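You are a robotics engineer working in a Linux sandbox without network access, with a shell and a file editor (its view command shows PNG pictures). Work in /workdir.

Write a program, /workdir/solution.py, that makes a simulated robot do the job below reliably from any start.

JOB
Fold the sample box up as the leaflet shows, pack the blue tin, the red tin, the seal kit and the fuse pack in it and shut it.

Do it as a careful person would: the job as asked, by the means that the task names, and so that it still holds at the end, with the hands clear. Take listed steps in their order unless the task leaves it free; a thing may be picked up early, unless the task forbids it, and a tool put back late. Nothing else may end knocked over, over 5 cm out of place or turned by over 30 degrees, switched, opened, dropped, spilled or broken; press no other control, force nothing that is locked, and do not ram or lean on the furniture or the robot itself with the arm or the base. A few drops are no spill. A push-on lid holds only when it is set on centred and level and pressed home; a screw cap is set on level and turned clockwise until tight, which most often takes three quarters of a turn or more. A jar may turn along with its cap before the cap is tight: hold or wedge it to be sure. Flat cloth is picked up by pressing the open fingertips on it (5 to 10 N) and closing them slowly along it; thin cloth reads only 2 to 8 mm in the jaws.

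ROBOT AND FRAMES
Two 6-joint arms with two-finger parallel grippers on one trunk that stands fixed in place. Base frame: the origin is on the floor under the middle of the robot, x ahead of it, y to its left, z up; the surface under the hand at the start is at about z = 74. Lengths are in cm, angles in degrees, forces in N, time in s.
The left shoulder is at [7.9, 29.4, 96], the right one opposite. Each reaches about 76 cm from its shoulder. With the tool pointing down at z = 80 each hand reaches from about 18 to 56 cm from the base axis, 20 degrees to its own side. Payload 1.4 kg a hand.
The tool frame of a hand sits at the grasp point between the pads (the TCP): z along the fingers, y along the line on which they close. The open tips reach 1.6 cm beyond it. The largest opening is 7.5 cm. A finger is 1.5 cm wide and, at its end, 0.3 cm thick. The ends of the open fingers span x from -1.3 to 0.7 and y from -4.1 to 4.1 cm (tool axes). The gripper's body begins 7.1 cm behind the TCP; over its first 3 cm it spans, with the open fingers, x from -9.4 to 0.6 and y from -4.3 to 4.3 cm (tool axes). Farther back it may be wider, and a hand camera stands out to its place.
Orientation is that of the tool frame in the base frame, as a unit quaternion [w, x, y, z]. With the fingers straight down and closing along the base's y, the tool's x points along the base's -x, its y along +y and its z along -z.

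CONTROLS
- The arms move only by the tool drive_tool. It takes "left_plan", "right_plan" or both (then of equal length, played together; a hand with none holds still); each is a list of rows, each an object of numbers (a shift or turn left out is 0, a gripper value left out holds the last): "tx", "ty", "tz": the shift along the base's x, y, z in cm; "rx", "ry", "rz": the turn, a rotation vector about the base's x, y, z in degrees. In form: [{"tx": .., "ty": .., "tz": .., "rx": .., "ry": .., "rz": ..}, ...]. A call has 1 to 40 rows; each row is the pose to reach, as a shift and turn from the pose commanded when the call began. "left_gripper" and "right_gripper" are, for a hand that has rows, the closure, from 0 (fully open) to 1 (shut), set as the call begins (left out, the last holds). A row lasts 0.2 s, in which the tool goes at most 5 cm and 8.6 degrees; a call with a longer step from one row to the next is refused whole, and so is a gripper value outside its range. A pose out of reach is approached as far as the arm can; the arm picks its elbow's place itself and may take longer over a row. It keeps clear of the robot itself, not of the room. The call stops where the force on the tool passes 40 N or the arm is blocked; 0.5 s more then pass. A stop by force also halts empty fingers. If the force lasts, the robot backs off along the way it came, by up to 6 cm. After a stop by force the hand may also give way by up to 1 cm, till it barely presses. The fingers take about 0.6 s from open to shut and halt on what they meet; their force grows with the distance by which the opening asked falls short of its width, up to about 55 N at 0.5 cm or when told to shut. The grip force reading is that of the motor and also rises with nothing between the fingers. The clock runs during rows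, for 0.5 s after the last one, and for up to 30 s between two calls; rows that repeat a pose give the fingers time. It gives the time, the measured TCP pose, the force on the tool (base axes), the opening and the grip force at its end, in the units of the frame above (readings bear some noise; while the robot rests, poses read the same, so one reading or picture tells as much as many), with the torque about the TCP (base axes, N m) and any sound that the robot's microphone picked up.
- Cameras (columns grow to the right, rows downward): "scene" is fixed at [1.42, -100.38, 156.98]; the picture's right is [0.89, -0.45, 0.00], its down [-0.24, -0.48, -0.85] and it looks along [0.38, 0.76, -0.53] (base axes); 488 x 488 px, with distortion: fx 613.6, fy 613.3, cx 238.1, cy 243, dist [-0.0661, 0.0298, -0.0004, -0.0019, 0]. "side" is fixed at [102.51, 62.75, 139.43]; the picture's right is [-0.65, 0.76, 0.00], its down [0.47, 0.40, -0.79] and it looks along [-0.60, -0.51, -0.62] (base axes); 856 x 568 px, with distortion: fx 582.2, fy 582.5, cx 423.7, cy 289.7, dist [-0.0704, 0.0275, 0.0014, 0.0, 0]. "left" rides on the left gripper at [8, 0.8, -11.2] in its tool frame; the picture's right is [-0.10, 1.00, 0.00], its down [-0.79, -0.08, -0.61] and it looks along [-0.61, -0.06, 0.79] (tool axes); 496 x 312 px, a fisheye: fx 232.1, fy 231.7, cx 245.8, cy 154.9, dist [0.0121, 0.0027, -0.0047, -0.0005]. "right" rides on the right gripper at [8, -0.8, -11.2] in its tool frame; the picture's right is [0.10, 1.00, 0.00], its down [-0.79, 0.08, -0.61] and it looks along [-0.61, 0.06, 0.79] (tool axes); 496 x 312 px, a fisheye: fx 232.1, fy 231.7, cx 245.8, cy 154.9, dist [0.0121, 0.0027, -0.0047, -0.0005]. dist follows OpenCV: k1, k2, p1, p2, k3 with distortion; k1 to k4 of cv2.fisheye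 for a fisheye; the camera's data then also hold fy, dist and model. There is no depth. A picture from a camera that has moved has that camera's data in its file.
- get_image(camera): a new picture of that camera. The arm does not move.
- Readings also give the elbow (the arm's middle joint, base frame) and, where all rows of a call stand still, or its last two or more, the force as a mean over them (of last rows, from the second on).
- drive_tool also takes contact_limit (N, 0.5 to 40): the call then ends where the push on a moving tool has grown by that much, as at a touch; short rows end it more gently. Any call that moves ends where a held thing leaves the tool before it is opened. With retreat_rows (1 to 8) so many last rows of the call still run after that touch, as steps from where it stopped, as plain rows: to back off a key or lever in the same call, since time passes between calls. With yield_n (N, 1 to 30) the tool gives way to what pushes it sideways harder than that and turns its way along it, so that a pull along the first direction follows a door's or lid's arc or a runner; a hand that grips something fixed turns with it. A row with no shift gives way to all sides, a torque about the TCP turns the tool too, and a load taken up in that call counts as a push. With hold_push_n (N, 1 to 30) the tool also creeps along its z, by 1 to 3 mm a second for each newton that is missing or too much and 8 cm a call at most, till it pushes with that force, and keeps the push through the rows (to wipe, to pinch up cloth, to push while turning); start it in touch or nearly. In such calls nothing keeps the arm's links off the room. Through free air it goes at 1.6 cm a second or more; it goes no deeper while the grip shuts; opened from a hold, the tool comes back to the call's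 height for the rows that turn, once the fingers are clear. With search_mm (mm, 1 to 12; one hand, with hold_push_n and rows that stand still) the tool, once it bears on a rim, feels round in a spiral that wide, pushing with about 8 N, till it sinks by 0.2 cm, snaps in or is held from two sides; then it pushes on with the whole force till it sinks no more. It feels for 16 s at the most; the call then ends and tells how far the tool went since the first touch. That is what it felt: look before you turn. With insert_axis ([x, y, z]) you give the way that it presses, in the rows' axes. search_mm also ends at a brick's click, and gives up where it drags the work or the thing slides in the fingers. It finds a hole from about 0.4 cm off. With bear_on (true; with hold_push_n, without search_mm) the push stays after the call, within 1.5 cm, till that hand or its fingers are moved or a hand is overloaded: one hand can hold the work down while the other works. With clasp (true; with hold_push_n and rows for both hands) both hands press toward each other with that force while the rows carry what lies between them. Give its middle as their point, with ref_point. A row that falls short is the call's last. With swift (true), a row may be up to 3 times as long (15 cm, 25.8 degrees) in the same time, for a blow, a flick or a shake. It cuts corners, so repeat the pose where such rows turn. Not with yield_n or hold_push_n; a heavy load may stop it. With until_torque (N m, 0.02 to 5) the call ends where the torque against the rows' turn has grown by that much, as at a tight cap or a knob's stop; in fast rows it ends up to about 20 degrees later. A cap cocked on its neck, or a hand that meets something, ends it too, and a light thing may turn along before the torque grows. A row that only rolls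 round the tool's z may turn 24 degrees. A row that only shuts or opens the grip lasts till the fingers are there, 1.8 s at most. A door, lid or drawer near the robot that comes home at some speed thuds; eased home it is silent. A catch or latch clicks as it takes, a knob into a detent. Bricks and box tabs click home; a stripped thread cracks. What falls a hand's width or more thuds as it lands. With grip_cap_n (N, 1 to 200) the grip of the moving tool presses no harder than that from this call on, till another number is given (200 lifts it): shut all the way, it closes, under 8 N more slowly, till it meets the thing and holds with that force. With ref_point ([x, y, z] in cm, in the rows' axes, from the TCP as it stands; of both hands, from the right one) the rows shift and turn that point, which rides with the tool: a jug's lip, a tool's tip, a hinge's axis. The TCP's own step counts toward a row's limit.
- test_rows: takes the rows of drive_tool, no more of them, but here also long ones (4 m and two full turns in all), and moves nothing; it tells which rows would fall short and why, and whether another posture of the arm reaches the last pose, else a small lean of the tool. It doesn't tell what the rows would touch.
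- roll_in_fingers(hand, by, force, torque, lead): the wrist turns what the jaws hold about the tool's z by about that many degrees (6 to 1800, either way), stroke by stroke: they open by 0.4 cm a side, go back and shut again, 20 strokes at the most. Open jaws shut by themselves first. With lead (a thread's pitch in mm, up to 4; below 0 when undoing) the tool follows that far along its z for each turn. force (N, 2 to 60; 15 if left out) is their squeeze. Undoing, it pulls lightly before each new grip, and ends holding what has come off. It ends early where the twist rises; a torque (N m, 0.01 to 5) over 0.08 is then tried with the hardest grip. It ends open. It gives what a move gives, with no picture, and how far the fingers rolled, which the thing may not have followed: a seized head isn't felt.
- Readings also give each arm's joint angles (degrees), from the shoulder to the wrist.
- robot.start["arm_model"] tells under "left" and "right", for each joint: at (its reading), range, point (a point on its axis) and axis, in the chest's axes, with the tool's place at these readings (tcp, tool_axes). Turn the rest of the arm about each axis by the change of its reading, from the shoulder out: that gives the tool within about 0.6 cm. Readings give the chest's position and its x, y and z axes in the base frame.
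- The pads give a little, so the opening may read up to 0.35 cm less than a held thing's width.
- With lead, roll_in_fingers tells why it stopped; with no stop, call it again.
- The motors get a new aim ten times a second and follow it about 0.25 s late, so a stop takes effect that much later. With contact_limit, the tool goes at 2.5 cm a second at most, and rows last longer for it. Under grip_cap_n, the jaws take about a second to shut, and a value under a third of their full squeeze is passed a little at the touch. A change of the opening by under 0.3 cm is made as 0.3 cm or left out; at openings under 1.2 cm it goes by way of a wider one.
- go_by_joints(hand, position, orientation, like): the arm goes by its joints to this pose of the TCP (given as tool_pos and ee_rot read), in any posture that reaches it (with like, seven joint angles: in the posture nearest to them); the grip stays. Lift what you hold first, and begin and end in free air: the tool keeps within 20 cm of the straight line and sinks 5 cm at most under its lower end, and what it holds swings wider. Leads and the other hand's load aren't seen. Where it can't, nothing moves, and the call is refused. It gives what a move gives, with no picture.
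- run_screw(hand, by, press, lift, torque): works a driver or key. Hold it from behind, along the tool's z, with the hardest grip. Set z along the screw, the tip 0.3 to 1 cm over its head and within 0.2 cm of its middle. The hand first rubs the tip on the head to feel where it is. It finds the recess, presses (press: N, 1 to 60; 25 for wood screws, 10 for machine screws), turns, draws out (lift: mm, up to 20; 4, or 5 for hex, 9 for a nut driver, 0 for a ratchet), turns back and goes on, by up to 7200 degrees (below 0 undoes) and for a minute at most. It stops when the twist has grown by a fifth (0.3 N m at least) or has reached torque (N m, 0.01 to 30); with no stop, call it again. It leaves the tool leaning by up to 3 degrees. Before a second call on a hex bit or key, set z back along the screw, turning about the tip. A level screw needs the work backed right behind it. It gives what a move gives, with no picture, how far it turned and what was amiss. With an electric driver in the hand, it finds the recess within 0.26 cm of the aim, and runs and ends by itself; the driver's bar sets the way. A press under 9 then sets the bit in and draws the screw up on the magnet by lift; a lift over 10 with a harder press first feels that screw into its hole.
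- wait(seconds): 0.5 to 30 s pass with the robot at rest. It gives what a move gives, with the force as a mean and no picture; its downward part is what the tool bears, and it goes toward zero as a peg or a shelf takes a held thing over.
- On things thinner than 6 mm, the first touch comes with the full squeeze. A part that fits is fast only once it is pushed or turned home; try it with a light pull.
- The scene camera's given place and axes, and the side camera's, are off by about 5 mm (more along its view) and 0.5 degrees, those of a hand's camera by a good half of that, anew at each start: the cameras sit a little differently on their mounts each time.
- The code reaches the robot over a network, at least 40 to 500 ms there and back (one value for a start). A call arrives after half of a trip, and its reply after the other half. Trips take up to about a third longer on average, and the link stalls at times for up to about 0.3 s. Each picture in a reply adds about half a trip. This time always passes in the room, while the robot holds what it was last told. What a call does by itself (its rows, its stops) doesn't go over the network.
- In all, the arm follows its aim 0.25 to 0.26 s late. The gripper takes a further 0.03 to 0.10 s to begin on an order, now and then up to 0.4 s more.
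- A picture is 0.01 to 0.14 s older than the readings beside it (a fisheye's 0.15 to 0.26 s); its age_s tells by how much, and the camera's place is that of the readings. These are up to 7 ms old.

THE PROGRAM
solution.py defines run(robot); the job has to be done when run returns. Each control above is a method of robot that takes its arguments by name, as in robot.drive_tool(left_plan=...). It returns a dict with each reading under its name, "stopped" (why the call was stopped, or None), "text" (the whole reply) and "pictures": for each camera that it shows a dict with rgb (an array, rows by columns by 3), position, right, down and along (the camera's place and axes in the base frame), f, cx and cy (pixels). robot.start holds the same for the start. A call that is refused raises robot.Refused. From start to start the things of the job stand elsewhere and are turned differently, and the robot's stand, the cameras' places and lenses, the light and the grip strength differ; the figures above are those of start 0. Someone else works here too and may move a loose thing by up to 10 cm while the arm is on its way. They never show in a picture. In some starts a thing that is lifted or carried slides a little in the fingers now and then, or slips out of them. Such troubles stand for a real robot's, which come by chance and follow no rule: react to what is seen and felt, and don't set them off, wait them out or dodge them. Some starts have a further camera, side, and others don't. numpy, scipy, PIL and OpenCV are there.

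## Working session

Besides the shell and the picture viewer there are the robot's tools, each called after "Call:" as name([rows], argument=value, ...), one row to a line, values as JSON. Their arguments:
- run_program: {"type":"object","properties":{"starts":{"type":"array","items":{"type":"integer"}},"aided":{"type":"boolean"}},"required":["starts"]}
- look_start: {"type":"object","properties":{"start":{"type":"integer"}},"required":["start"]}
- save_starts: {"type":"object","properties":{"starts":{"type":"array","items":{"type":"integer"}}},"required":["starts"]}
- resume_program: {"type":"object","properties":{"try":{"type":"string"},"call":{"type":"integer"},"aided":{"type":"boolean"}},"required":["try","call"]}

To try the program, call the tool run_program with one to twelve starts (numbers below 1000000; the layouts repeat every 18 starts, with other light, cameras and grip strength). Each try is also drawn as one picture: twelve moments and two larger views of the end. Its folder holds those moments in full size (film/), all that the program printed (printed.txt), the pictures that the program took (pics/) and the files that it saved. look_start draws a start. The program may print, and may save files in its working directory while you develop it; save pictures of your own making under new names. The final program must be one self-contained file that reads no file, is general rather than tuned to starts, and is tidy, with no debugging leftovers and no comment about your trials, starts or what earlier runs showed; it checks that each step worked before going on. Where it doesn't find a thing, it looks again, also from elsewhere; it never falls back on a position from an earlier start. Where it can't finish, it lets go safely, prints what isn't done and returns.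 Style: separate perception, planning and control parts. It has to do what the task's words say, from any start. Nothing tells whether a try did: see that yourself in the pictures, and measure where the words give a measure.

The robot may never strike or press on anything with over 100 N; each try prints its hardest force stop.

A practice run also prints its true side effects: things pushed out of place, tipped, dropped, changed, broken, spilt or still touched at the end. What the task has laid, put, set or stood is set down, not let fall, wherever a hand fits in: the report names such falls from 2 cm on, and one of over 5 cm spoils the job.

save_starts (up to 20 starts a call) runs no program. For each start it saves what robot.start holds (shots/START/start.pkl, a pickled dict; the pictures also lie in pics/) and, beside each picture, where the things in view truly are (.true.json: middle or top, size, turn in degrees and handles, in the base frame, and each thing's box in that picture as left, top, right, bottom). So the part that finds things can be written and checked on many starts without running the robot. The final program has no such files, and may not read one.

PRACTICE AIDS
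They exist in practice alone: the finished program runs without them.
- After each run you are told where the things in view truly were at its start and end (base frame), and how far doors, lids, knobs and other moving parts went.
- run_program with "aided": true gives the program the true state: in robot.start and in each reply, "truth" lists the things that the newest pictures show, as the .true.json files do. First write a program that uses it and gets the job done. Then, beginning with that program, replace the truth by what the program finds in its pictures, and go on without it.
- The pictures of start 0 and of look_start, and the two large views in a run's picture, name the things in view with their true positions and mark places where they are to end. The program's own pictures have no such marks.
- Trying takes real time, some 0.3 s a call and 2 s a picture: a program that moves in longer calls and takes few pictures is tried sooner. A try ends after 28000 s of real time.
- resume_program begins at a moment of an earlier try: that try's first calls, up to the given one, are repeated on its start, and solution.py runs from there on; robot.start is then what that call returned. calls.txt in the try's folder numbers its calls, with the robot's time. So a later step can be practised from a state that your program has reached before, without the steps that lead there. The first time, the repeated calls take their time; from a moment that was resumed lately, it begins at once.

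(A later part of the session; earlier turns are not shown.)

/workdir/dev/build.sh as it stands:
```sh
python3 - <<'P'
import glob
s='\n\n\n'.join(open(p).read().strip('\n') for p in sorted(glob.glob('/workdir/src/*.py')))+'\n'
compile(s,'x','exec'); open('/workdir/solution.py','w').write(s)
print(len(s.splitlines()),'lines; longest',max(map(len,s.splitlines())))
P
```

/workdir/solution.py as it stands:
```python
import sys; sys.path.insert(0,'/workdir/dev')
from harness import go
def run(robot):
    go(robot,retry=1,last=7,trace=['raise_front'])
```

Call:
run_program(starts=[331], aided=true)

```text
start 331: the program ran to its end; ended at 746 s after 458 calls; force stops 1, the hardest at 40 N; side effects: none; picture: runs/168_start331/film.png
truly, at the start (base frame, cm): sample box middle [45.2, 0.3, 74.1], turned 32.0 degrees; blue tin middle [62.4, -24.4, 74.9], turned 136.0 degrees; sample box inside top [45.1, 0.4, 74.3], turned 32.0 degrees; red tin middle [34.6, -23.5, 74.9], turned 161.0 degrees; seal kit middle [59.5, 39.2, 74.9], turned -148.0 degrees; fuse pack middle [45.8, 37.1, 74.9], turned 11.0 degrees; sample box lid middle [33.1, 19.5, 74.1], turned to -0.0 degrees (shut 90.0, open 0.0); sample box left lid wing middle [23.5, 13.9, 74.1], turned to 0.0 degrees (shut 90.0, open 0.0); sample box left side middle [34.9, -6.2, 74.1], turned to 0.0 degrees (shut 90.0, open 0.0); sample box left front ear middle [41.2, -16.1, 74.1], turned to -0.0 degrees (shut 90.0, open 0.0); sample box back wall middle [39.0, 10.1, 74.1], turned to -0.0 degrees (shut 90.0, open 0.0); sample box lid flap middle [27.4, 28.5, 74.1], turned to 0.0 degrees (shut 90.0, open 0.0); sample box left back ear middle [28.8, 3.6, 74.1], turned to 0.0 degrees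 (shut 90.0, open 0.0); sample box right lid wing middle [42.3, 25.7, 74.1], turned to 0.0 degrees (shut 90.0, open 0.0); sample box right back ear middle [49.3, 16.5, 74.1], turned to 0.0 degrees (shut 90.0, open 0.0); sample box front wall middle [51.4, -9.6, 74.1], turned to -0.0 degrees (shut 90.0, open 0.0)
truly, at the end (base frame, cm): sample box middle [34.3, -2.6, 74.2], turned -4.0 degrees; blue tin middle [62.4, -24.4, 74.9], turned 136.0 degrees; sample box inside top [34.3, -2.4, 74.3], turned -4.0 degrees; red tin middle [35.5, -34.6, 74.9], turned 138.0 degrees; seal kit middle [59.5, 39.2, 74.9], turned -148.0 degrees; fuse pack middle [46.4, 40.4, 74.9], turned 15.0 degrees; sample box left back ear middle [27.9, 6.9, 76.6], turned to 84.1 degrees (shut 90.0, open 0.0); sample box left side middle [24.6, -2.0, 76.6], turned to 88.9 degrees (shut 90.0, open 0.0); sample box inner wall middle [33.3, -16.9, 80.2], turned to 1.4 degrees (shut 90.0, open 0.0); sample box wall top middle [33.5, -15.2, 78.1], turned to 1.4 degrees (shut 90.0, open 0.0); sample box front wall middle [33.6, -13.4, 76.0], turned to 48.6 degrees (shut 90.0, open 0.0); sample box back wall middle [35.0, 9.0, 74.2], turned to 0.0 degrees (shut 90.0, open 0.0); sample box left front ear middle [26.9, -11.2, 76.7], turned to 86.1 degrees (shut 90.0, open 0.0); sample box right front ear middle [40.6, -12.2, 76.8], turned to 83.5 degrees (shut 90.0, open 0.0); sample box right back ear middle [42.0, 6.1, 76.8], turned to 81.5 degrees (shut 90.0, open 0.0); sample box left lid wing middle [24.7, 21.1, 74.2], turned to 0.1 degrees (shut 90.0, open 0.0)
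truly, parts that move: sample box lid turns from 90 (shut) to 0 (open) degrees: -0 at the start, -0.1 to 2.2 on the way, 0.1 at the end; sample box left lid wing turns from 90 (shut) to 0 (open) degrees: 0 at the start, 0 to 0.1 on the way, 0.1 at the end; sample box left side turns from 90 (shut) to 0 (open) degrees: 0 at the start, 0 to 149.8 on the way, 88.9 at the end; sample box left front ear turns from 90 (shut) to 0 (open) degrees: -0 at the start, -40.8 to 160.3 on the way, 86.1 at the end; sample box back wall turns from 90 (shut) to 0 (open) degrees: -0 at the start, -2.7 to 0.2 on the way, 0 at the end; sample box lid flap turns from 90 (shut) to 0 (open) degrees: 0 at the start, 0 to 0 on the way, 0 at the end; sample box left back ear turns from 90 (shut) to 0 (open) degrees: 0 at the start, -40.7 to 160.7 on the way, 84.1 at the end; sample box right lid wing turns from 90 (shut) to 0 (open) degrees: 0 at the start, 0 to 0.1 on the way, 0.1 at the end
```

```bash
cd /workdir && sh dev/build.sh && cmp solution.py dev/final_167.py && wc -l solution.py src/*.py && ls runs | tail -5
```

```text
2221 lines; longest 141
  2221 solution.py
   239 src/1_model.py
   419 src/2_perception.py
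   421 src/3_planning.py
   248 src/4_control.py
   894 src/5_steps.py
  4442 total
167_start332
167_start333
167_start334
167_start335
168_start331
```

```bash
cd /workdir && grep -n "^def \|^class \|    def " src/5*.py | head -150
```

```text
11:def locate_blank(place):
21:def sight_blank(place, arm):
40:def calibrate(place):
54:def sweep_views(place):
65:def find_missing(place, views):
71:def take_stock(place):
80:def look_into_tray(place, name):
90:def find_again(place, name):
99:def look_closely(place, arm, name):
110:def choose_grip(place, name, upright=False):
125:def pick(place, name, upright=False):
154:def set_down(place, arm, foot, heading):
165:def set_aside(place, arm, taken):
179:def put_aside(place, name, taken):
186:def make_room(place):
200:def slide_blank(place, station):
205:    def way(box, arm, z, press=0, pull=NONE):
210:    def both(ways_for, step):
213:    def pulling(arm, path):
245:def bite(place, edge, angle, peak=0):
276:def brace_way(box, v, toward, z=CARD, press=0, slant=25):
281:def brace(place, arm, v, toward, press, slant=25):
292:def unbrace(arm):
297:def raise_side(place, side):
324:def fold_ear(place, arm, side, end):
327:    def way(box, angle, height=0, off=0, moment=0, least=-90):
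332:    def first(box):
336:    def over(box, height):
359:def fold_ears(place, end):
371:def raise_front(place):
375:    def holding(box, z, push=NONE):
378:    def under(v, z, push=(0, 0)):
404:def roll_front(place):
412:    def lead(v, z, push=(0, 0), slant=25, gap=5.8):
415:    def trail(v, z, push=(0, 0), slant=45, gap=5.8):
418:    def sweep(radius, out, pushes, slant):
461:def click_home(place):
465:    def pinch(z, down=0, out=0):
495:def seat_wall(place):
499:    def bearing(z, down=0):
510:def front_way(box, push=0, z=2.0, pitch=0):
515:def take_tray(place):
526:def shift_tray(place, station):
535:def leave_tray(place):
543:def fetch_tray(place):
550:def pinch_again(place, pitch):
557:def break_back(place):
561:    def pin(z, press=0):
564:    def swing(*angles):
580:def raise_lid(place):
584:    def under(v, z, push=(0, 0)):
587:    def pushing(back, lid, along, push):
609:def crease_over(place, name, way_for, peak):
625:def bend_wing(place, side):
631:    def way(angle, back=0, moment=0):
657:def bend_flap(place):
660:    def way(angle, back=0, moment=0):
683:def lay_in_tray(place, arm):
687:    def slot(box):
698:def pack(place, name):
717:def stop_way(box, v=-13, z=7):
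722:def crease_lid(place):
726:    def pushing(back, lid, along=15.3, off=0, push=1.2):
747:def backing_way(box, push):
752:def pressing_way(box, lid, slant, push=(0, 0), along=14.7):
757:def tuck_flap(place):
761:    def pushing(back, lid, push=3.5, slant=40, off=0):
764:    def force(flap):
767:    def tucking(lid, flap):
773:    def together(way, backing):
795:def press_lid(place):
807:def shut_lid(place):
827:def release(place, arm):
844:def let_go(place):
874:def attempt(place, step, tries=4):
888:def run(robot):
```

```bash
cd /workdir && sed -n 1,200p src/5_steps.py
```

```text
# =============================================================================
# The job
# =============================================================================
# --- getting to know the place -----------------------------------------------

# Poses for looking at the blank: shift from its base in x and to the arm's side, height, yaw, roll and pitch.
LOOKOUTS = ((-1, 6, 90, -10, 0, 0), (0, 4, 88, -80, -15, 0), (2, 5, 86, 10, -20, 0), (4, 2, 90, -30, 0, -15),
            (0, -2, 87, 15, 12, 5))


def locate_blank(place):
    for arm in place.arms:
        place.park(arm)
    views = [place.view(name, (0.6, 0.5)) for name in place.fixed] + [place.view(arm, (1, 3)) for arm in place.arms]
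    fit = find_blank(views)
    if fit.support < 0.4:
        raise Trouble('the flat box is not found')
    place.box = fit.box


def sight_blank(place, arm):
    """An arm's views of the flat blank from several poses."""
    box, sightings = place.box, []
    for x, y, z, yaw, roll, pitch in LOOKOUTS:
        axes = turn(vec(roll * arm.side, pitch, 0)) @ turn(Z * yaw * arm.side) @ DOWN
        wanted = Way(vec(min(box['x'], 42) + x, box['y'] + 6 * box.mirror + y * arm.side, z), axes)
        ways = [wanted.toward(Way(vec(38, 18 * arm.side, 87), axes), share) for share in np.linspace(0, 1, 12)]
        easy = (way for way in ways if arm.reaches(way, margin=6) and not arm.chain.stretch(way))
        place.travel(arm, next(easy, ways[-1]), OPEN)
        view = View(place.rig.picture(arm.hand), (1, 3))
        fit = fit_camera(box, view)
        if fit.support > 0.6:
            sightings.append(Sighting(arm.read(), view.position, fit, fit_mount(view, *arm.read()[:2])))
    place.park(arm)
    if len(sightings) < 3:
        raise Trouble(f'the {arm.hand} hand does not see the flat box well')
    return sightings


def calibrate(place):
    """Find the blank, and learn from it how far the arms and the cameras are off."""
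    locate_blank(place)
    sightings = [sight_blank(place, arm) for arm in place.arms]
    errors, place.box, misfit = fit_arms([arm.chain for arm in place.arms], sightings, place.box)
    if misfit > 2.5:
        raise Trouble('the views of the flat box do not agree')
    for arm, (offsets, mount) in zip(place.arms, errors):
        arm.chain.offsets, arm.mount = offsets, mount
        arm.way = arm.chain.actual(arm.command)
    views = [View(place.rig.picture(name), (0.6, 0.5)) for name in place.fixed]
    place.fixed = dict(zip(place.fixed, refine_box(place.box, views, {}).moves))


def sweep_views(place):
    """Views of the whole table."""
    views = []
    for arm in place.arms:
        place.travel(arm, Way(vec(42, 36 * arm.side, 93), tool_axes(lean(22, X), -X)), OPEN)
        views.append(place.view(arm))
        place.park(arm)
        views.append(place.view(arm))
    return views + [place.view(name) for name in place.fixed]


def find_missing(place, views):
    """Note the things on the table whose places are not known."""
    found = {name: find_thing(name, views, place.box) for name in THINGS if name not in place.things}
    place.things.update({name: thing for name, thing in found.items() if thing})


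def take_stock(place):
    views = sweep_views(place)
    find_missing(place, views)
    place.top, place.edge = find_table(views, place.box, place.things.values())
    place.furniture = np.vstack([place.furniture[:1], find_furniture(place.top)])


# --- moving the things -------------------------------------------------------

def look_into_tray(place, name):
    """Find a thing in the tray from above, or give None."""
    arm = place.back
    place.park(place.front)
    place.approach(arm, lambda box: aim(box, vec(0, 3.5, 12), lean(7, -V), V), OPEN)
    thing = find_packed(name, place.view(arm), place.box)
    place.park(arm)
    return thing


def find_again(place, name):
    """Look for a thing in the tray, if that is made, and all over the table."""
    place.things.pop(name, None)
    thing = place.box['front'] > 80 and look_into_tray(place, name) or find_thing(name, sweep_views(place), place.box)
    if thing is None:
        raise Trouble(f'the {name} is not found')
    place.things[name] = thing


def look_closely(place, arm, name):
    """Find a thing from a hand that hovers over where it was; tells whether it is still there."""
    before, view = place.things[name], place.view(arm)
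    thing = find_packed(name, view, place.box) if before.in_tray else find_thing(name, [view], place.box, near=before)
    if thing is None:
        find_again(place, name)
        return False
    place.things[name] = thing = thing.but(yaw=before['yaw'] + wrap(2 * (thing['yaw'] - before['yaw'])) / 2)
    return norm(thing.foot - before.foot) < 2 and (thing.kind.round or abs(thing['yaw'] - before['yaw']) < 15)


def choose_grip(place, name, upright=False):
    thing = place.things[name]
    arm = arm_for(thing, place.things.values(), place.box, place.arms)
    room, best, least = place.room(arm, without=name), None, np.inf
    for cost, grip in grips(thing, arm):
        if cost > (0 if upright else least):
            break
        way = holding_way(thing.foot, grip.heading, grip.slant)
        spare, stretch = usable(arm, way, room, grip.gap), arm.chain.stretch(way, way.backed(6))
        cost += 3 * max(0, 4 - spare) + 1.5 * stretch
        if spare > 0.5 and cost < least and not (upright and stretch > 9):
            best, least = grip, cost
    return best


def pick(place, name, upright=False):
    """Take a thing up. Gives the grip, or None if no grip of the kind asked for reaches it."""
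    for _ in range(5):
        if name not in place.things:
            find_again(place, name)
        grip, before = choose_grip(place, name, upright), place.things[name]
        if grip is None:
            return None
        arm = grip.arm
        planned = holding_way(before.foot, grip.heading, grip.slant)
        place.travel(arm, planned.backed(6), OPEN, 14)
        if not look_closely(place, arm, name):
            continue
        thing = place.things[name]
        grip = grip._replace(heading=grip.heading + (0 if thing.kind.round else thing['yaw'] - before['yaw']))
        way = holding_way(thing.foot, grip.heading, grip.slant)
        if not arm.reaches(way) or arm.chain.stretch(way) > arm.chain.stretch(planned) + 8:
            continue
        arm.move(way.backed(3), way, gap=grip.gap, step=1.5)
        arm.grip(0, rows=6, cap=14)
        if abs(arm.gap - grip.width) < 0.7:
            arm.holding = grip
            arm.move(way.shifted(Z * 2), way.backed(4).shifted(Z * 2), step=2)
            return grip
        arm.grip(grip.gap)
        arm.move(way.backed(6))
    raise Trouble(f'the {name} cannot be taken')


def set_down(place, arm, foot, heading):
    grip = arm.holding
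    way, thing = holding_way(foot, heading, grip.slant), place.things[grip.name]
    arm.move(way.shifted(Z * 1.5), step=2)
    arm.move(way.shifted(-Z * 0.4), step=0.6)
    arm.grip(min(OPEN, arm.gap + 1.2), rows=3)
    arm.holding = None
    place.things[grip.name] = thing.but(x=foot[0], y=foot[1], z=foot[2], yaw=thing['yaw'] + heading - grip.heading)
    arm.move(way.backed(3), way.backed(7), step=2)


def set_aside(place, arm, taken):
    """Set what an arm holds down on a spot that is easy to reach and lies outside the cells that are taken."""
    grip, shoulder, room = arm.holding, arm.chain.joints[0], place.room(arm)
    thing = place.things[grip.name]
    others = [other for other in place.things.values() if other is not thing]
    for foot in free_spots(thing, others, place.top & (taken == 0), shoulder):
        heading = grip.heading + atan(*(foot - shoulder)[1::-1]) - atan(*(thing.foot - shoulder)[1::-1])
        way = holding_way(foot, heading, grip.slant)
        if usable(arm, way, room, OPEN) > 1.5:
            place.travel(arm, way.shifted(Z * 4))
            return set_down(place, arm, foot, heading)
    raise Trouble(f'there is no room for the {grip.name}')


def put_aside(place, name, taken):
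    grip = pick(place, name)
    if grip is None:
        raise Trouble(f'the {name} is out of reach')
    set_aside(place, grip.arm, taken)


def make_room(place):
    """Move the things aside that lie where the box is folded."""
    swept = swept_cells(place.box)
    if len(place.things) < len(THINGS):
        find_missing(place, sweep_views(place))
    for name, thing in list(place.things.items()):
        if sample(distance_to(swept), on_grid(thing.corners())).min() < 2:
            put_aside(place, name, swept)
    for arm in place.arms:
        place.park(arm)


# --- folding -----------------------------------------------------------------

def slide_blank(place, station):
```

```bash
cd /workdir && sed -n 200,510p src/5_steps.py
```

```text
def slide_blank(place, station):
    """Slide the box to a place, under two hands that press on its base and on its lid."""
    arms = {place.front: (-6, 20), place.back: (22, -20)}
    goal = place.box.placed(*station)

    def way(box, arm, z, press=0, pull=NONE):
        v, slant = arms[arm]
        tip, push = goal.local(box.world(vec(along[arm], v, z))), pull @ goal.frame()[0] - Z * press
        return aim(goal, tip, lean(slant, V), -U, push=push)

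    def both(ways_for, step):
        place.rig.play({arm: arm.rows(ways_for(arm), step) for arm in arms})

    def pulling(arm, path):
        pulls = [6 * unit(way(b, arm, 0).position - way(a, arm, 0).position) for a, b in zip(path, path[1:])]
        return [way(box, arm, CARD, 12, pull) for box, pull in zip(path, pulls[:1] + pulls)]

    for _ in range(5):
        if place.box.distance(goal) < 1.4:
            return
        farthest = -1.5 if place.box['far front ear'] > 30 else 1 if place.box['far side'] > 20 else 7
        along = {arm: np.clip(38 - (place.box.world(V * v)[0] + goal.world(V * v)[0]) / 2, -7, farthest)
                 for arm, (v, _) in arms.items()}
        place.travel(place.back, way(place.box, place.back, 7), 0, 15)
        place.approach(place.front, lambda box: way(box, place.front, 7), 0, 15, helpers=[place.back])
        if norm(place.back.way.tip - way(place.box, place.back, 7).tip) > 3:
            continue
        path = slide_path(place.box, goal)
        both(lambda arm: [way(path[0], arm, 1.5), way(path[0], arm, CARD, 12)], 2)
        ways = {arm: pulling(arm, path) for arm in arms}
        ends = {arm: arm.pose().tip + ways[arm][-1].tip - ways[arm][0].tip for arm in arms}
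        count = int(place.box.distance(goal) / 3) + 2
        place.rig.play({arm: arm.rows([a.toward(b, (i + 1) / count) for a, b in zip([arm.way] + ways[arm], ways[arm])
                                       for i in range(count)]) for arm in arms})
        for _ in range(3):
            lags = {arm: (ends[arm] - arm.pose().tip) * (1, 1, 0) for arm in arms}
            if max(map(norm, lags.values())) > 0.3:
                both(lambda arm: [arm.way.shifted(lags[arm] / max(1, norm(lags[arm]) / 1.5))], 0.5)
        both(lambda arm: [way(goal, arm, CARD, 6), way(goal, arm, 3), way(goal, arm, 7)], 2)
        place.box = goal
        place.look(place.front, place.back)
    if place.box.distance(goal) > 2.5:
        raise Trouble('the box does not slide to its place')


def bite(place, edge, angle, peak=0):
    """Raise a panel further, and if it stands high enough fold it over as far as peak, so that its crease takes a set.

    Tells whether the fingers got as far as that.
    """
    arm, plan = place.front, Bite(place.box, edge, angle)
    rock = next((rock for rock in range(26 if angle < 8 else 40, 14, -2)
                 if arm.reaches(plan.rocked(rock, 6 - 2 * plan.steep), plan.rocked(rock, 3), margin=3 if edge.outward @ U > 0 else 9)), 16)
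    out, moment, over = float(angle > 12), -0.5 if angle < 8 else -0.2, False
    arm.move(plan.way(height=6, out=out), plan.way(height=1.2, out=out), gap=OPEN, step=2.5)
    arm.move(plan.way(height=0.7, out=out), plan.way(height=0.5), plan.way(), plan.way(press=plan.PRESS, moment=moment), step=1.5)
    try:
        if not plan.steep:
            arm.move(plan.way(gap=plan.span, press=plan.PRESS, moment=moment), gap=plan.span - 1, cap=10)
            arm.grip(plan.span - 1, cap=13)
        for r in np.linspace(0, rock, 5)[1:]:
            gap = max(plan.gap(r, 90 + r), arm.gap - (1.1 if plan.steep else 0.45))
            arm.move(plan.rocked(r, gap + 0.15), gap=gap, cap=13 if plan.steep else 10, spin=5.5)
        over = plan.steep and arm.gap < plan.gap(rock, 90 + rock) + 0.9
        for share in (0.3, 0.55, 0.8, 1) if over else ():
            r = rock - 7 * share
            gap = plan.gap(r, 90 + rock + (peak - 90 - rock) * share)
            arm.move(*2 * [plan.way(r, gap, press=plan.PRESS + 3, moment=-0.2)], gap=min(gap, arm.gap - 0.3), cap=34)
    except Trouble:
        arm.move(plan.rocked(rock, arm.gap))
    place.rig.wait(3)
    arm.move(plan.way(10, press=3), gap=OPEN)
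    arm.move(plan.way(height=2), plan.way(height=8))
    return over


def brace_way(box, v, toward, z=CARD, press=0, slant=25):
    """Shut fingers that hold the box down, with the hand leaning out of the other's way."""
    return aim(box, vec(0, v, z), lean(slant, toward), -toward, push=-Z * press)


def brace(place, arm, v, toward, press, slant=25):
    if arm.bracing:
        return
    before = place.box
    place.approach(arm, lambda box: brace_way(box, v, toward, 8, 0, slant), 0, 15)
    if place.box.distance(before) < 1.3:
        place.box = before
    arm.move(brace_way(place.box, v, toward, 1.2, 0, slant), brace_way(place.box, v, toward, CARD, press, slant), step=2)
    arm.bracing = True


def unbrace(arm):
    arm.bracing = False
    arm.move(arm.pose(), arm.pose().shifted(Z * 8))


def raise_side(place, side):
    name, ears = side + ' side', [f'{side} {end} ear' for end in ENDS]
    station, creases, folds = FOR_FAR_SIDE, doubts(8, name), 0
    if side == 'near':
        overhanging = place.edge + 16.3 > FOR_NEAR_SIDE[0]
        station = (place.edge + 13, *FOR_NEAR_SIDE[1:]) if overhanging else FOR_NEAR_SIDE
    for count in range(16):
        if place.box.distance(place.box.placed(*station)) > (3 if count else 1.4):
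            slide_blank(place, station)
        watch = brace_way(place.box.placed(*station), 22, -V, 13)
        if norm(place.back.way.tip - watch.tip) > 1:
            place.travel(place.back, watch, 0, 15)
        place.approach(place.front, lambda box: Bite(box, EDGES[name], box[name]).way(height=8), OPEN,
                       helpers=[place.back], creases=creases)
        angle = place.box[name]
        folds += angle > 66
        if angle > 89 - min(folds, 8):
            return
        if bite(place, EDGES[name], angle, min(170, 156 + 5 * max(1, folds))):
            place.expect({name: max(angle, 70)})
            creases = {name: 35, **doubts(18, *ears)}
        else:
            place.expect({name: angle + 13})
            creases = doubts(22, name)
    raise Trouble(f'the {name} does not stay up')


def fold_ear(place, arm, side, end):
    name, inward, out = f'{side} {end} ear', -U * SIDES[side], V * ENDS[end]

    def way(box, angle, height=0, off=0, moment=0, least=-90):
        along, facing = (out * cos(a) + inward * sin(a) for a in (angle, max(angle, least)))
        tip = out * EAR_CREASE - inward * (HALF_WIDTH + off) + along * (5.2 if side == 'far' else 3.7) + Z * (3 + height)
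        return aim(box, tip, -Z, facing * SIDES[side], twist=np.cross(out, inward) * moment)

    def first(box):
        """The least angle at which the wrist can line the fingers up with the ear."""
        return next((a for a in box[name] + np.arange(0, 60, 3) if arm.reaches(way(box, a), way(box, a, 5), margin=4)), 40)

    def over(box, height):
        return way(box, box[name], height, 3 * cos(box[side + ' side']), least=first(box))

    place.approach(arm, lambda box: over(box, 5), 5, creases=doubts(10, name))
    box, angle = place.box, first(place.box)
    arm.move(over(box, 3), over(box, 0), step=1.5)
    arm.settle()
    arm.move(over(box, 0).toward(way(box, angle), 0.5), way(box, angle), gap=1.5, cap=30)
    arm.grip(0)
    if not 0.08 < arm.gap < 0.7:
        raise Trouble(f'the {name} is not between the fingers')
    arm.move(*[way(box, a, moment=0.08) for a in (20, 45, 75, 105, 135, 161, 161) if a > angle])
    arm.move(way(box, 125), way(box, 88))
    held = arm.gap > 0.08
    arm.grip(2.5)
    arm.move(way(box, 88, 5))
    place.expect({name: 82})
    place.look(arm, place.other(arm), creases=doubts(25, name))
    if not held or place.box[name] < 30:
        raise Trouble(f'the {name} does not stay in')
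    place.expect({name: 82})


def fold_ears(place, end):
    arm, holder = (place.front, place.back)[::-ENDS[end]]
    if place.box.distance(place.box.placed(*FOR_FRONT)) > 2.5:
        slide_blank(place, FOR_FRONT)
    place.travel(arm, brace_way(place.box, 20 * ENDS[end], -V * ENDS[end], 11))
    brace(place, holder, -16.5 * ENDS[end], V * ENDS[end], 15)
    for side in SIDES:
        if place.box[f'{side} {end} ear'] < 70:
            fold_ear(place, arm, side, end)
    unbrace(holder)


def raise_front(place):
    """Lift the box by its near side to get a finger under the front flap, and push the front wall up."""
    arm, holder = place.front, place.back

    def holding(box, z, push=NONE):
        return aim(box, vec(-HALF_WIDTH - 2.5 * cos(box['near side']), 6, z), -Z, V, push=push)

    def under(v, z, push=(0, 0)):
        return astride(place.box, v, z, 45, -2.8, push, u=-0.5)

    if place.box.distance(place.box.placed(*FOR_FRONT)) > 2.5:
        slide_blank(place, FOR_FRONT)
    place.travel(arm, under(-23, 9), 5.6)
    place.approach(holder, lambda box: holding(box, 8), 4.5, helpers=[arm])
    holder.move(holding(place.box, 7), holding(place.box, 2), step=2)
    holder.grip(0, rows=3, cap=50)
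    if not 0.08 < holder.gap < 0.7:
        raise Trouble('the near side is not between the fingers')
    holder.move(holding(place.box, 4.8))
    arm.move(under(-23, 4), under(-21.5, 0.5), under(-17.8, 0.5), step=2)
    holder.move(holding(place.box, 2, vec(0, -3, -12)), step=1.5)
    arm.move(under(*behind_front(15, 8.7)), under(*behind_front(30, 8.3)), step=1)
    arm.move(*[under(*behind_front(angle, radius)) for angle, radius in ((50, 6.8), (70, 6), (91, 6))], step=1.5)
    place.rig.wait(3)
    arm.move(under(*behind_front(60, 6)), under(-15.5, 4), under(-21, 9.5))
    holder.move(holding(place.box, 2), gap=3)
    holder.move(holding(place.box, 8))
    place.expect({'front': 50})
    place.look(holder, arm, creases=doubts(14, 'front'))
    if place.box['front'] < 35:
        raise Trouble('the front wall does not stay up')


def roll_front(place):
    """Sweep the top and the inner wall over the ears and squeeze the inner wall against the front wall.

    A first sweep close to the wall breaks the crease of the top, which has to take most of the bend. The second one
    lets the front wall lean outward, since leaning inward it jams the sides and the ears.
    """
    arm = place.front

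    def lead(v, z, push=(0, 0), slant=25, gap=5.8):
        return astride(place.box, v, z, slant, gap / 2, push)

    def trail(v, z, push=(0, 0), slant=45, gap=5.8):
        return astride(place.box, v, z, slant, -gap / 2, push)

    def sweep(radius, out, pushes, slant):
        for a, push in pushes.items():
            arm.move(lead(radius * sin(a) - 0.45 * cos(a) - HALF_DEPTH - out, WALL + 0.15 + radius * cos(a), push, slant), step=0.5)

    if place.box['front'] < 30:
        raise_front(place)
    brace(place, place.back, 4.5, -V, 20, 33)
    bend = place.box['top'] + place.box['inner']
    if bend < 80:
        place.travel(arm, lead(-21, 8, slant=45), 5.8)
        arm.move(lead(-17.5, 5.5, slant=45), *[lead(*behind_front(angle, 8), 45) for angle in (55, 72, 90)], step=1.5)
        if bend < 25:
            sweep(3.2, 0, {20: (5.5, -1), 40: (5, -3.5), 60: (3, -6)}, 35)
            arm.move(lead(-9, 8.4, slant=30), lead(-10.5, 8.8, slant=30), step=1)
        sweep(4.1, 0.4, {50: (0, -2), 75: (-1, -6), 95: (-2, -8), 110: (-2.5, -7)}, 22)
        descent = (-5.5, 2.7, (-2, -6), 8, 5), (-5.7, 1.5, (-1, -5), 0, 4.3)
    else:
        place.travel(arm, trail(-18, 7), 5.8)
        arm.move(trail(-15, 2), *[trail(*behind_front(angle, 2.9)) for angle in (52, 72, 90)], step=1)
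        arm.move(trail(-9.4, 3, (8, -1), 50, 3.5), gap=3.5)
        arm.move(trail(-9.4, 3, (7, -3), 25, 3.5), step=0.5, spin=3)
        descent = (-6, 3.4, (4, -9), 5, 3.5), (-6.5, 2.3, (2, -8), 0, 3), (-7, 1.5, (0, -6), 0, 2.5)
    for v, z, push, slant, gap in descent:
        for pull in (0, 2, 4):
            arm.move(lead(v - pull / 4, z, vec(*push) - (pull, 0), slant, gap), gap=gap, step=0.6, spin=4)
            if arm.pose().tip[2] < arm.way.tip[2] + 0.8:
                break
    arm.move(lead(-8.4, 1.4, (0, -3), 0, 1), gap=0, cap=30, step=0.5, spin=3)
    arm.grip(0)
    for count in range(8 if arm.gap < 3 else 0):
        if count == 4:
            arm.grip(3)
        arm.grip(0, cap=60)
        place.rig.wait(1.5)
        if arm.gap < 1.1:
            break
    if not 0.6 < arm.gap < 1.4 or arm.pose().tip[2] > arm.way.tip[2] + 1:
        place.expect({'front': 52, 'top': 35, 'inner': 30})
        raise Trouble('the inner wall does not lie against the front wall')
    place.expect({'front': 90, 'top': 75, 'inner': 105, **{side + ' side': 88 for side in SIDES},
                  **{side + ' front ear': 90 for side in SIDES}})


def click_home(place):
    """Pinch the doubled wall and bear down and outward, so that the inner wall creeps down till its tabs click home."""
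    arm = place.front

    def pinch(z, down=0, out=0):
        return aim(place.box, vec(-1.5, FRONT_RIDGE, z), -Z, -U, push=vec(0, -out, -down), twist=-U * 0.02 * out)

    if place.box['front'] < 80 or place.box['top'] + place.box['inner'] < 155:
        roll_front(place)
    elif arm.gap > 2:
        place.approach(arm, lambda box: front_way(box, z=10), 3)
        brace(place, place.back, 4.5, -V, 20, 33)
        arm.move(pinch(6), pinch(1.9), step=2)
    for cap, down, out in ((20, 27, 15), (26, 30, 15), (16, 28, 17), (34, 31, 15)):
        if place.rig.clicks >= 2:
            break
        arm.move(arm.pose(), gap=1.8)
        arm.move(pinch(1.9))
        arm.grip(0, rows=6, cap=cap)
        if arm.gap < 0.55:
            raise Trouble('the doubled wall is not between the fingers')
        arm.move(pinch(1.3, down, out), step=0.7)
        for _ in range(8):
            if place.rig.clicks < 2:
                place.rig.wait(2.5)
        arm.move(pinch(1.4, 3))
    arm.move(arm.pose(), gap=2.2)
    arm.move(pinch(8))
    unbrace(place.back)
    if place.rig.clicks < 2:
        raise Trouble('the tabs do not click home')
    place.expect({'top': 80, 'inner': 100})


def seat_wall(place):
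    """Press on the ridge of the doubled wall with the flank of the shut fingers, which drives the tabs all the way in."""
    arm = place.front

    def bearing(z, down=0):
        return astride(place.box, -6.6, z, 45, push=(0, -down), u=0)

    place.approach(arm, lambda box: front_way(box, z=10), 0, 45)
    arm.move(bearing(8))
    arm.move(bearing(5.2), bearing(4.2, 18), step=0.7)
    place.rig.wait(2)
    arm.move(bearing(5.2), bearing(8), step=1.5)
    place.expect({'top': 90, 'inner': 90})


def front_way(box, push=0, z=2.0, pitch=0):
```

```bash
cd /workdir && sed -n 680,720p src/5_steps.py; sed -n 805,894p src/5_steps.py; cat runs/167_start326/printed.txt; cat runs/167_start331/printed.txt
```

```text
# --- packing and shutting ----------------------------------------------------

def lay_in_tray(place, arm):
    thing = place.things[arm.holding.name]
    others = [place.things[name] for name in place.packed]

    def slot(box):
        for foot, heading in slots(box, thing, others, arm):
            if arm.reaches(holding_way(foot, heading), holding_way(foot, heading).shifted(Z * 7)):
                return foot, heading
        raise Trouble(f'no place in the box is free for the {arm.holding.name}')

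    place.approach(arm, lambda box: holding_way(*slot(box)).shifted(Z * 7))
    arm.move(holding_way(*slot(place.box)).shifted(Z * 7))
    set_down(place, arm, *slot(place.box))


def pack(place, name):
    fetch_tray(place)
    for _ in range(3):
        grip = pick(place, name, upright=True)
        if grip is None and place.things[name].in_tray:
            break
        if grip is None:
            put_aside(place, name, cells_under(place.box.outlines()))
            continue
        lay_in_tray(place, grip.arm)
        look_closely(place, grip.arm, name)
        place.park(grip.arm)
        if place.things[name].in_tray and lies_well(place.things[name], place.box):
            break
    if not place.things[name].in_tray:
        raise Trouble(f'the {name} does not lie in the box')
    place.packed.append(name)


def stop_way(box, v=-13, z=7):
    """Shut fingers before the front wall, where they keep the box from sliding."""
    return astride(box, v, z, 45, u=0)



def shut_lid(place):
    if place.box['back'] + place.box['lid'] < 165:
        tuck_flap(place)
    else:
        place.approach(place.front, lambda box: pressing_way(box, 155, 5), 4.6)
        place.travel(place.back, backing_way(place.box, 0).backed(6), 0, 45)
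        place.back.move(backing_way(place.box, 0), backing_way(place.box, 2), step=1)
    press_lid(place)
    place.expect({'back': 88, 'lid': 93, 'flap': 86, 'far wing': 88, 'near wing': 88})
    place.look(place.front, place.back, creases=doubts(12, 'back', 'lid'))
    for arm in place.arms:
        place.park(arm)
    if place.box['back'] + place.box['lid'] < 165:
        place.expect({'back': 50, 'lid': 45, 'flap': 57})
    if place.box['back'] + place.box['lid'] < 178:
        raise Trouble('the lid does not stay shut')


# --- the whole job -----------------------------------------------------------

def release(place, arm):
    """Free a hand gently and draw it back."""
    if arm.holding and arm.gap < 2:
        place.things.pop(arm.holding.name)
        arm.holding = None
    if arm.holding:
        set_aside(place, arm, cells_under(place.box.outlines()))
    if arm is place.front and place.box and place.box['tilt']:
        place.expect({'tilt': 0})
        arm.move(front_way(place.box), spin=4)
    pose, arm.bracing = arm.pose(), False
    if place.room(arm).clearance(arm.balls()) < 2:
        arm.move(pose, gap=min(OPEN, arm.gap + 2) if arm.gap > 0.08 else None)
        backs = [way for way in (pose.backed(7), pose.shifted(Z * 7), pose.backed(4)) if arm.reaches(way)]
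        arm.move(*backs[:1] or [pose], step=2)


def let_go(place):
    """Get both hands out of the way, as far as that can be done."""
    for action in (release, Workplace.park):
        for arm in (place.back, place.front):
            try:
                action(place, arm)
            except Trouble as trouble:
                print(f'the {arm.hand} hand is not clear yet: {trouble}')


Step = namedtuple('Step', 'name action arguments creases', defaults=((), ()))
FRONT, LID_CREASES = ['front', 'top', 'inner'], ['back', 'lid']
STEPS = [Step('find the box', calibrate),
         Step('find the things', take_stock),
         Step('make room', make_room),
         *[Step(f'raise the {side} side', raise_side, [side], [f'{side} side', f'{side} front ear', f'{side} back ear'])
           for side in ('near', 'far')],
         *[Step(f'fold the {end} ears in', fold_ears, [end], [f'{side} {end} ear' for side in SIDES]) for end in ENDS],
         Step('raise the front wall', raise_front, [], FRONT),
         Step('roll the front wall over', roll_front, [], FRONT),
         Step('lock the tabs', click_home, [], FRONT),
         Step('press the inner wall home', seat_wall),
         Step('raise the lid', raise_lid, [], LID_CREASES),
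         *[Step(f'bend the {side} wing', bend_wing, [side], ['back', f'{side} wing']) for side in SIDES],
         Step('bend the flap', bend_flap, [], ['back', 'flap']),
         *[Step(f'pack the {name}', pack, [name]) for name in THINGS],
         Step('crease the lid', crease_lid, [], LID_CREASES),
         Step('shut the lid', shut_lid, [], LID_CREASES)]


def attempt(place, step, tries=4):
    """Do a step; after a trouble let go, look what state the box is in and try again. Tells whether it is done."""
    for count in range(tries):
        try:
            if count and place.top is not None:
                place.look(*place.arms, creases=doubts(30, *step.creases))
            step.action(place, *step.arguments)
            return True
        except (Trouble, place.rig.robot.Refused) as trouble:
            print(f'{step.name}: {trouble}')
            let_go(place)
    return False


def run(robot):
    place = Workplace(robot)
    for index, step in enumerate(STEPS):
        if not attempt(place, step):
            print('Not done:', ', '.join(step.name for step in STEPS[index:]))
            return
    print('The box is folded, packed and shut.')
pack the seal kit: there is no room for the seal kit
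the left hand is not clear yet: there is no room for the seal kit
The box is folded, packed and shut.
fold the back ears in: the left hand finds no free way
raise the front wall: the front wall does not stay up
raise the front wall: the front wall does not stay up
raise the front wall: the front wall does not stay up
raise the front wall: the front wall does not stay up
Not done: raise the front wall, roll the front wall over, lock the tabs, press the inner wall home, raise the lid, bend the far wing, bend the near wing, bend the flap, pack the blue tin, pack the red tin, pack the seal kit, pack the fuse pack, crease the lid, shut the lid
```

```bash
cd /workdir && ls runs/167_start326 runs/167_start326/film && head -5 runs/167_start326/calls.txt && wc -l runs/167_start326/calls.txt && ls runs/167_start326/pics | tail -60 | tr '\n' ' '; cat dev/s.sh; cat dev/f.sh
```

```text
runs/167_start326:
calls.txt
film
film.png
pics
printed.txt
solution.py

runs/167_start326/film:
00_0s.png
01_72s.png
02_151s.png
03_247s.png
04_377s.png
05_470s.png
06_540s.png
07_697s.png
08_829s.png
09_991s.png
10_1115s.png
11_1192s.png
1 0.4 s test_rows
2 4.5 s drive_tool
3 4.9 s test_rows
4 9.6 s drive_tool
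5 11.0 s drive_tool
682 runs/167_start326/calls.txt
547_scene.json 547_scene.png 557_right.json 557_right.png 560_right.json 560_right.png 568_right.json 568_right.png 569_scene.json 569_scene.png 575_right.json 575_right.png 582_right.json 582_right.png 589_right.json 589_right.png 595_right.json 595_right.png 603_left.json 603_left.png 610_right.json 610_right.png 614_left.json 614_left.png 617_left.json 617_left.png 631_left.json 631_left.png 638_left.json 638_left.png 644_left.json 644_left.png 651_left.json 651_left.png 658_left.json 658_left.png 664_left.json 664_left.png 670_right.json 670_right.png 671_scene.json 671_scene.png 672_side.json 672_side.png 684_right.json 684_right.png 685_left.json 685_left.png 686_scene.json 686_scene.png 687_side.json 687_side.png 690_right.json 690_right.png 720_right.json 720_right.png 721_left.json 721_left.png 722_scene.json 722_scene.png printf "import sys; sys.path.insert(0,'/workdir/dev')\nfrom harness import go\ndef run(robot):\n    go(robot,$1)\n" > /workdir/solution.py
# f.sh RUN from to max
sed -n "/${2:-.}/,/${3:-zzzz}/p" /workdir/runs/$1/log.txt | sed -E 's/; the commanded[^)]*//; s/stopped in row [0-9]+ //; s/ v3 s0\.[6-9][0-9]//; s/ r[0-9] / /; s/ \([0-9]+s cpu[0-9]+\)//; s/the force on the tool passed its limit at/FORCE/; s/\(the readings[^)]*\)?//; s/a move was cut short//; s/ L[0-9]+ / /; s/the held thing left the tool/LEFT/; s/front (-?[0-9])/f\1/g; s/top (-?[0-9])/t\1/g; s/inner (-?[0-9])/i\1/g' | cut -c1-${5:-125} | head -${4:-40}
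```

```bash
cd /workdir && cat src/4_control.py
```

```text
# =============================================================================
# Control
# =============================================================================

Row = namedtuple('Row', 'command way')


class Arm:
    """One arm: it goes by ways, and makes their pushes by leading the soft joints."""

    def __init__(self, rig, hand):
        self.rig, self.hand, self.side = rig, hand, 1 if hand == 'left' else -1
        self.chain, self.mount = Chain(rig.reply, hand), np.zeros(6)
        self.command = self.way = self.read()
        self.holding, self.bracing, self.trim = None, False, NONE

    @property
    def gap(self):
        return self.rig.reply[self.hand + '_finger_gap']

    def read(self):
        w, x, y, z = self.rig.reply[self.hand + '_ee_rot']
        return Way(vec(*self.rig.reply[self.hand + '_tool_pos']), Rotation.from_quat((x, y, z, w)).as_matrix())

    def pose(self):
        return self.chain.actual(self.read(), self.way)

    def balls(self):
        return self.chain.balls(self.chain.solve(self.pose())[0], self.gap)

    def anchor(self, command):
        """Command a pose outright. Rows count from the commanded pose, which a stop leaves in doubt."""
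        x, y, z, w = Rotation.from_matrix(command.axes).as_quat().tolist()
        try:
            self.rig.note(self.rig.robot.go_by_joints(hand=self.hand, position=command.position.tolist(), orientation=[w, x, y, z],
                                                      like=self.rig.reply[self.hand + '_joint angles']))
        except self.rig.robot.Refused:
            pass
        self.command = command

    def resync(self):
        self.anchor(self.read())
        self.way = self.chain.actual(self.command)

    def astray(self):
        read = self.read()
        return norm(read.position - self.command.position) > 1.1 or norm(turn_of(read.axes @ self.command.axes.T)) > 2

    def reaches(self, *ways, margin=2):
        return all(self.chain.margin(way) > margin for way in ways)

    def rows(self, ways, step=4.0, spin=7.5):
        def command(way):
            _, angles, shortfall = self.chain.drive(way)
            if shortfall > 3:
                raise Trouble(f'the {self.hand} arm is too short for a move')
            return self.chain.way(angles).shifted(self.trim)

        def count(a, b, step, spin):
            return max(1, int(np.ceil(max(norm(b.position - a.position) / step, norm(turn_of(b.axes @ a.axes.T)) / spin))))

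        rows = [Row(self.command, self.way)]
        for goal in ways:
            first = rows[-1]
            for share in np.linspace(0, 1, count(first.command, command(goal), step, spin) + 1)[1:]:
                way, last = first.way.toward(goal, share), rows[-1].command
                target = command(way)
                parts = count(last, target, 4.7, 8.3)
                rows += [Row(last.toward(target, (part + 1) / parts), way) for part in range(parts)]
        return rows[1:]

    def plan(self, rows):
        steps, spin = [], NONE
        for row in rows:
            short = turn_of(row.command.axes @ self.command.axes.T)
            spin = min(short, short - 360 * unit(short), key=lambda other: norm(other - spin))
            steps.append(np.r_[row.command.position - self.command.position, spin])
        return {self.hand + '_plan': [dict(zip(('tx', 'ty', 'tz', 'rx', 'ry', 'rz'), step.tolist())) for step in steps]}

    def move(self, *ways, gap=None, cap=None, step=4.0, spin=7.5):
        self.rig.play({self: self.rows(ways, step, spin)}, gap, cap)

    def grip(self, gap, rows=1, cap=None):
        self.rig.play({self: [Row(self.command, self.way)] * rows}, gap, cap)

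    def settle(self):
        """Make up for sag and friction in free air. The correction is kept until the hand travels on."""
        for _ in range(3):
            lag = self.way.tip - self.pose().tip
            if norm(lag) < 0.25:
                break
            self.trim = np.clip(self.trim + lag, -1.2, 1.2)
            self.move(self.way)

    def allows(self, rows):
        """Whether the robot would go through these rows without falling short."""
        every = len(rows) // 40 + 1
        return 'short by' not in self.rig.robot.test_rows(**self.plan(rows[::-every][::-1]))['text']


class Rig:
    """The robot, with its latest readings and what it has heard."""

    def __init__(self, robot):
        self.robot, self.reply, self.clicks = robot, robot.start, 0
        self.arms = [Arm(self, hand) for hand in ('right', 'left')]
        self.tints = {name: table_tint(picture) for name, picture in robot.start['pictures'].items()}

    def listen(self, reply):
        self.clicks += sum(line.count('click') for line in reply['text'].splitlines() if line.startswith('heard'))
        return reply

    def note(self, reply):
        self.reply = self.listen(reply)

    def wait(self, seconds):
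        self.note(self.robot.wait(seconds=seconds))
        stopped = self.reply['stopped']
        if stopped:
            for arm in self.arms:
                arm.resync()
            raise Trouble(f'the robot stopped ({stopped})')

    def picture(self, camera):
        return dict(self.listen(self.robot.get_image(camera=camera))['pictures'][camera], table=self.tints[camera])

    def play(self, plans, gap=None, cap=None):
        """Go through the rows of one or both arms. Card that slides in the fingers or a small shortfall doesn't end the move."""
        while any(plans.values()):
            length = min(20, max(map(len, plans.values())))
            played = {arm: (rows + length * [rows[-1] if rows else Row(arm.command, arm.way)])[:length]
                      for arm, rows in plans.items()}
            call = {} if cap is None else {'grip_cap_n': cap}
            for arm, rows in played.items():
                call.update(arm.plan(rows))
                if gap is not None:
                    call[arm.hand + '_gripper'] = float(np.clip(1 - gap / OPEN, 0, 1))
            self.note(self.robot.drive_tool(**call))
            stopped, text = self.reply['stopped'], self.reply['text']
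            idle = {arm: arm.way for arm in self.arms if arm not in plans}
            for arm in self.arms:
                if stopped or f'{arm.hand} hand out of reach' in text:
                    arm.resync()
                elif arm in played:
                    arm.command, arm.way = played[arm][-1]
            if 'left the tool' in (stopped or '') and not any(arm.holding for arm in plans):
                self.play({arm: arm.rows([way]) for arm, way in idle.items()})
                done = int(re.search(r'stopped in row (\d+)', text)[1])
                plans = {arm: arm.rows([row.way for row in rows[done:] or played[arm][-1:]]) for arm, rows in plans.items()}
            elif stopped or not all(arm.way.resembles(rows[-1].way) for arm, rows in played.items()):
                raise Trouble(f'a move was cut short ({stopped or "out of reach"})')
            elif 'out of reach' in text:
                plans = {arm: arm.rows([row.way for row in rows[length:]]) for arm, rows in plans.items()}
            else:
                plans = {arm: rows[length:] for arm, rows in plans.items()}


class Workplace:
    """What is known of the box, the things and the table, with the looking and travelling that rest on it."""

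    def __init__(self, robot):
        self.rig = Rig(robot)
        self.arms = self.rig.arms
        self.fixed = {name: np.zeros(6) for name in ('scene', 'side') if name in robot.start['pictures']}
        self.box, self.things, self.packed = None, {}, []
        self.top, self.edge, self.furniture = None, None, np.full((1, 3), 999.0)

    @property
    def front(self):
        """The arm on the side of the front wall."""
        return self.arms[bool(self.box) and self.box.mirror < 0]

    @property
    def back(self):
        return self.other(self.front)

    def other(self, arm):
        return self.arms[arm is self.arms[0]]

    def expect(self, changes):
        self.box = self.box.but(changes)

    def view(self, camera, slack=(0.4, 0.4)):
        """A new view from an arm or from a fixed camera."""
        if camera in self.fixed:
            return View(self.rig.picture(camera), slack).moved(self.fixed[camera])
        view = View(self.rig.picture(camera.hand), slack)
        return view.moved(camera_move(camera.read(), camera.pose(), camera.mount, view.position))

    def look(self, *arms, creases=None):
        """Find the box anew, and the angles of the creases that are in doubt. The first arm's view decides where it is."""
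        slack = 0.08 if any(arm.bracing for arm in self.arms) else 1.5
        spread = {'x': slack, 'y': slack, 'yaw': 2 * slack, **(creases or {})}
        cameras, views = [*arms, *self.fixed], []
        for camera in cameras:
            views.append(self.view(camera, (0.4, 0.4) if views else (0.1, 0.25)))
            if creases and len(views) < min(3, len(cameras)):
                continue
            fit = fit_box(self.box, views, spread)
            if fit.support > 0.6 and max(fit.doubt['x'], fit.doubt['y']) < 0.4:
                break
        else:
            guesses = [self.box.but(x=self.box['x'] + x, y=self.box['y'] + y) for x in (-6, 0, 6) for y in (-6, 0, 6)]
            guess = max((search_box(guess, views, {'x': 8, 'y': 8, 'yaw': 15}) for guess in guesses),
                        key=lambda guess: overlap(guess, views))
            fit = max(fit, fit_box(guess, views, {**spread, 'x': 1.5, 'y': 1.5, 'yaw': 3}), key=lambda fit: fit.support)
            if fit.support < 0.35:
                raise Trouble('the box is not seen as it should be')
        self.box = fit.box
        return fit

    def room(self, arm, without=None):
        held = arm.holding and arm.holding.name
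        points = [self.furniture] + ([self.box.surface()] if self.box else [])
        points += [thing.corners() for name, thing in self.things.items() if name not in (without, held)]
        return Room(np.vstack(points), self.other(arm).balls())

    def travel(self, arm, goal, gap=None, cap=None):
        """Take a hand through free air to a pose."""
        load, arm.trim = self.things[arm.holding.name].radius if arm.holding else 0, NONE
        found = routes(arm.chain, arm.pose(), goal, self.room(arm), max(arm.gap, gap or 0), load)
        for route, _ in zip(found, range(8)):
            rows = arm.rows(route + [goal])
            if len(rows) < 5 or arm.allows(rows):
                self.rig.play({arm: rows}, gap, cap)
                if arm.astray():
                    arm.anchor(arm.command)
                return
        if arm.astray():
            arm.resync()
        raise Trouble(f'the {arm.hand} hand finds no free way')

    def approach(self, arm, way_for, gap=None, cap=None, helpers=(), **look):
        """Travel to a pose that goes with the box and look from there; follow the box if it has been moved."""
        for _ in range(4):
            before = self.box
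            self.travel(arm, way_for(before), gap, cap)
            self.look(arm, *helpers, **look)
            if self.box.distance(before) < 2.5:
                return
        raise Trouble('the box does not keep its place')

    def park(self, arm):
        rest = Way(vec(31, 38 * arm.side, 95), DOWN)
        if norm(arm.way.position - rest.position) > 1 or arm.gap < 7:
            self.travel(arm, rest, OPEN)
```

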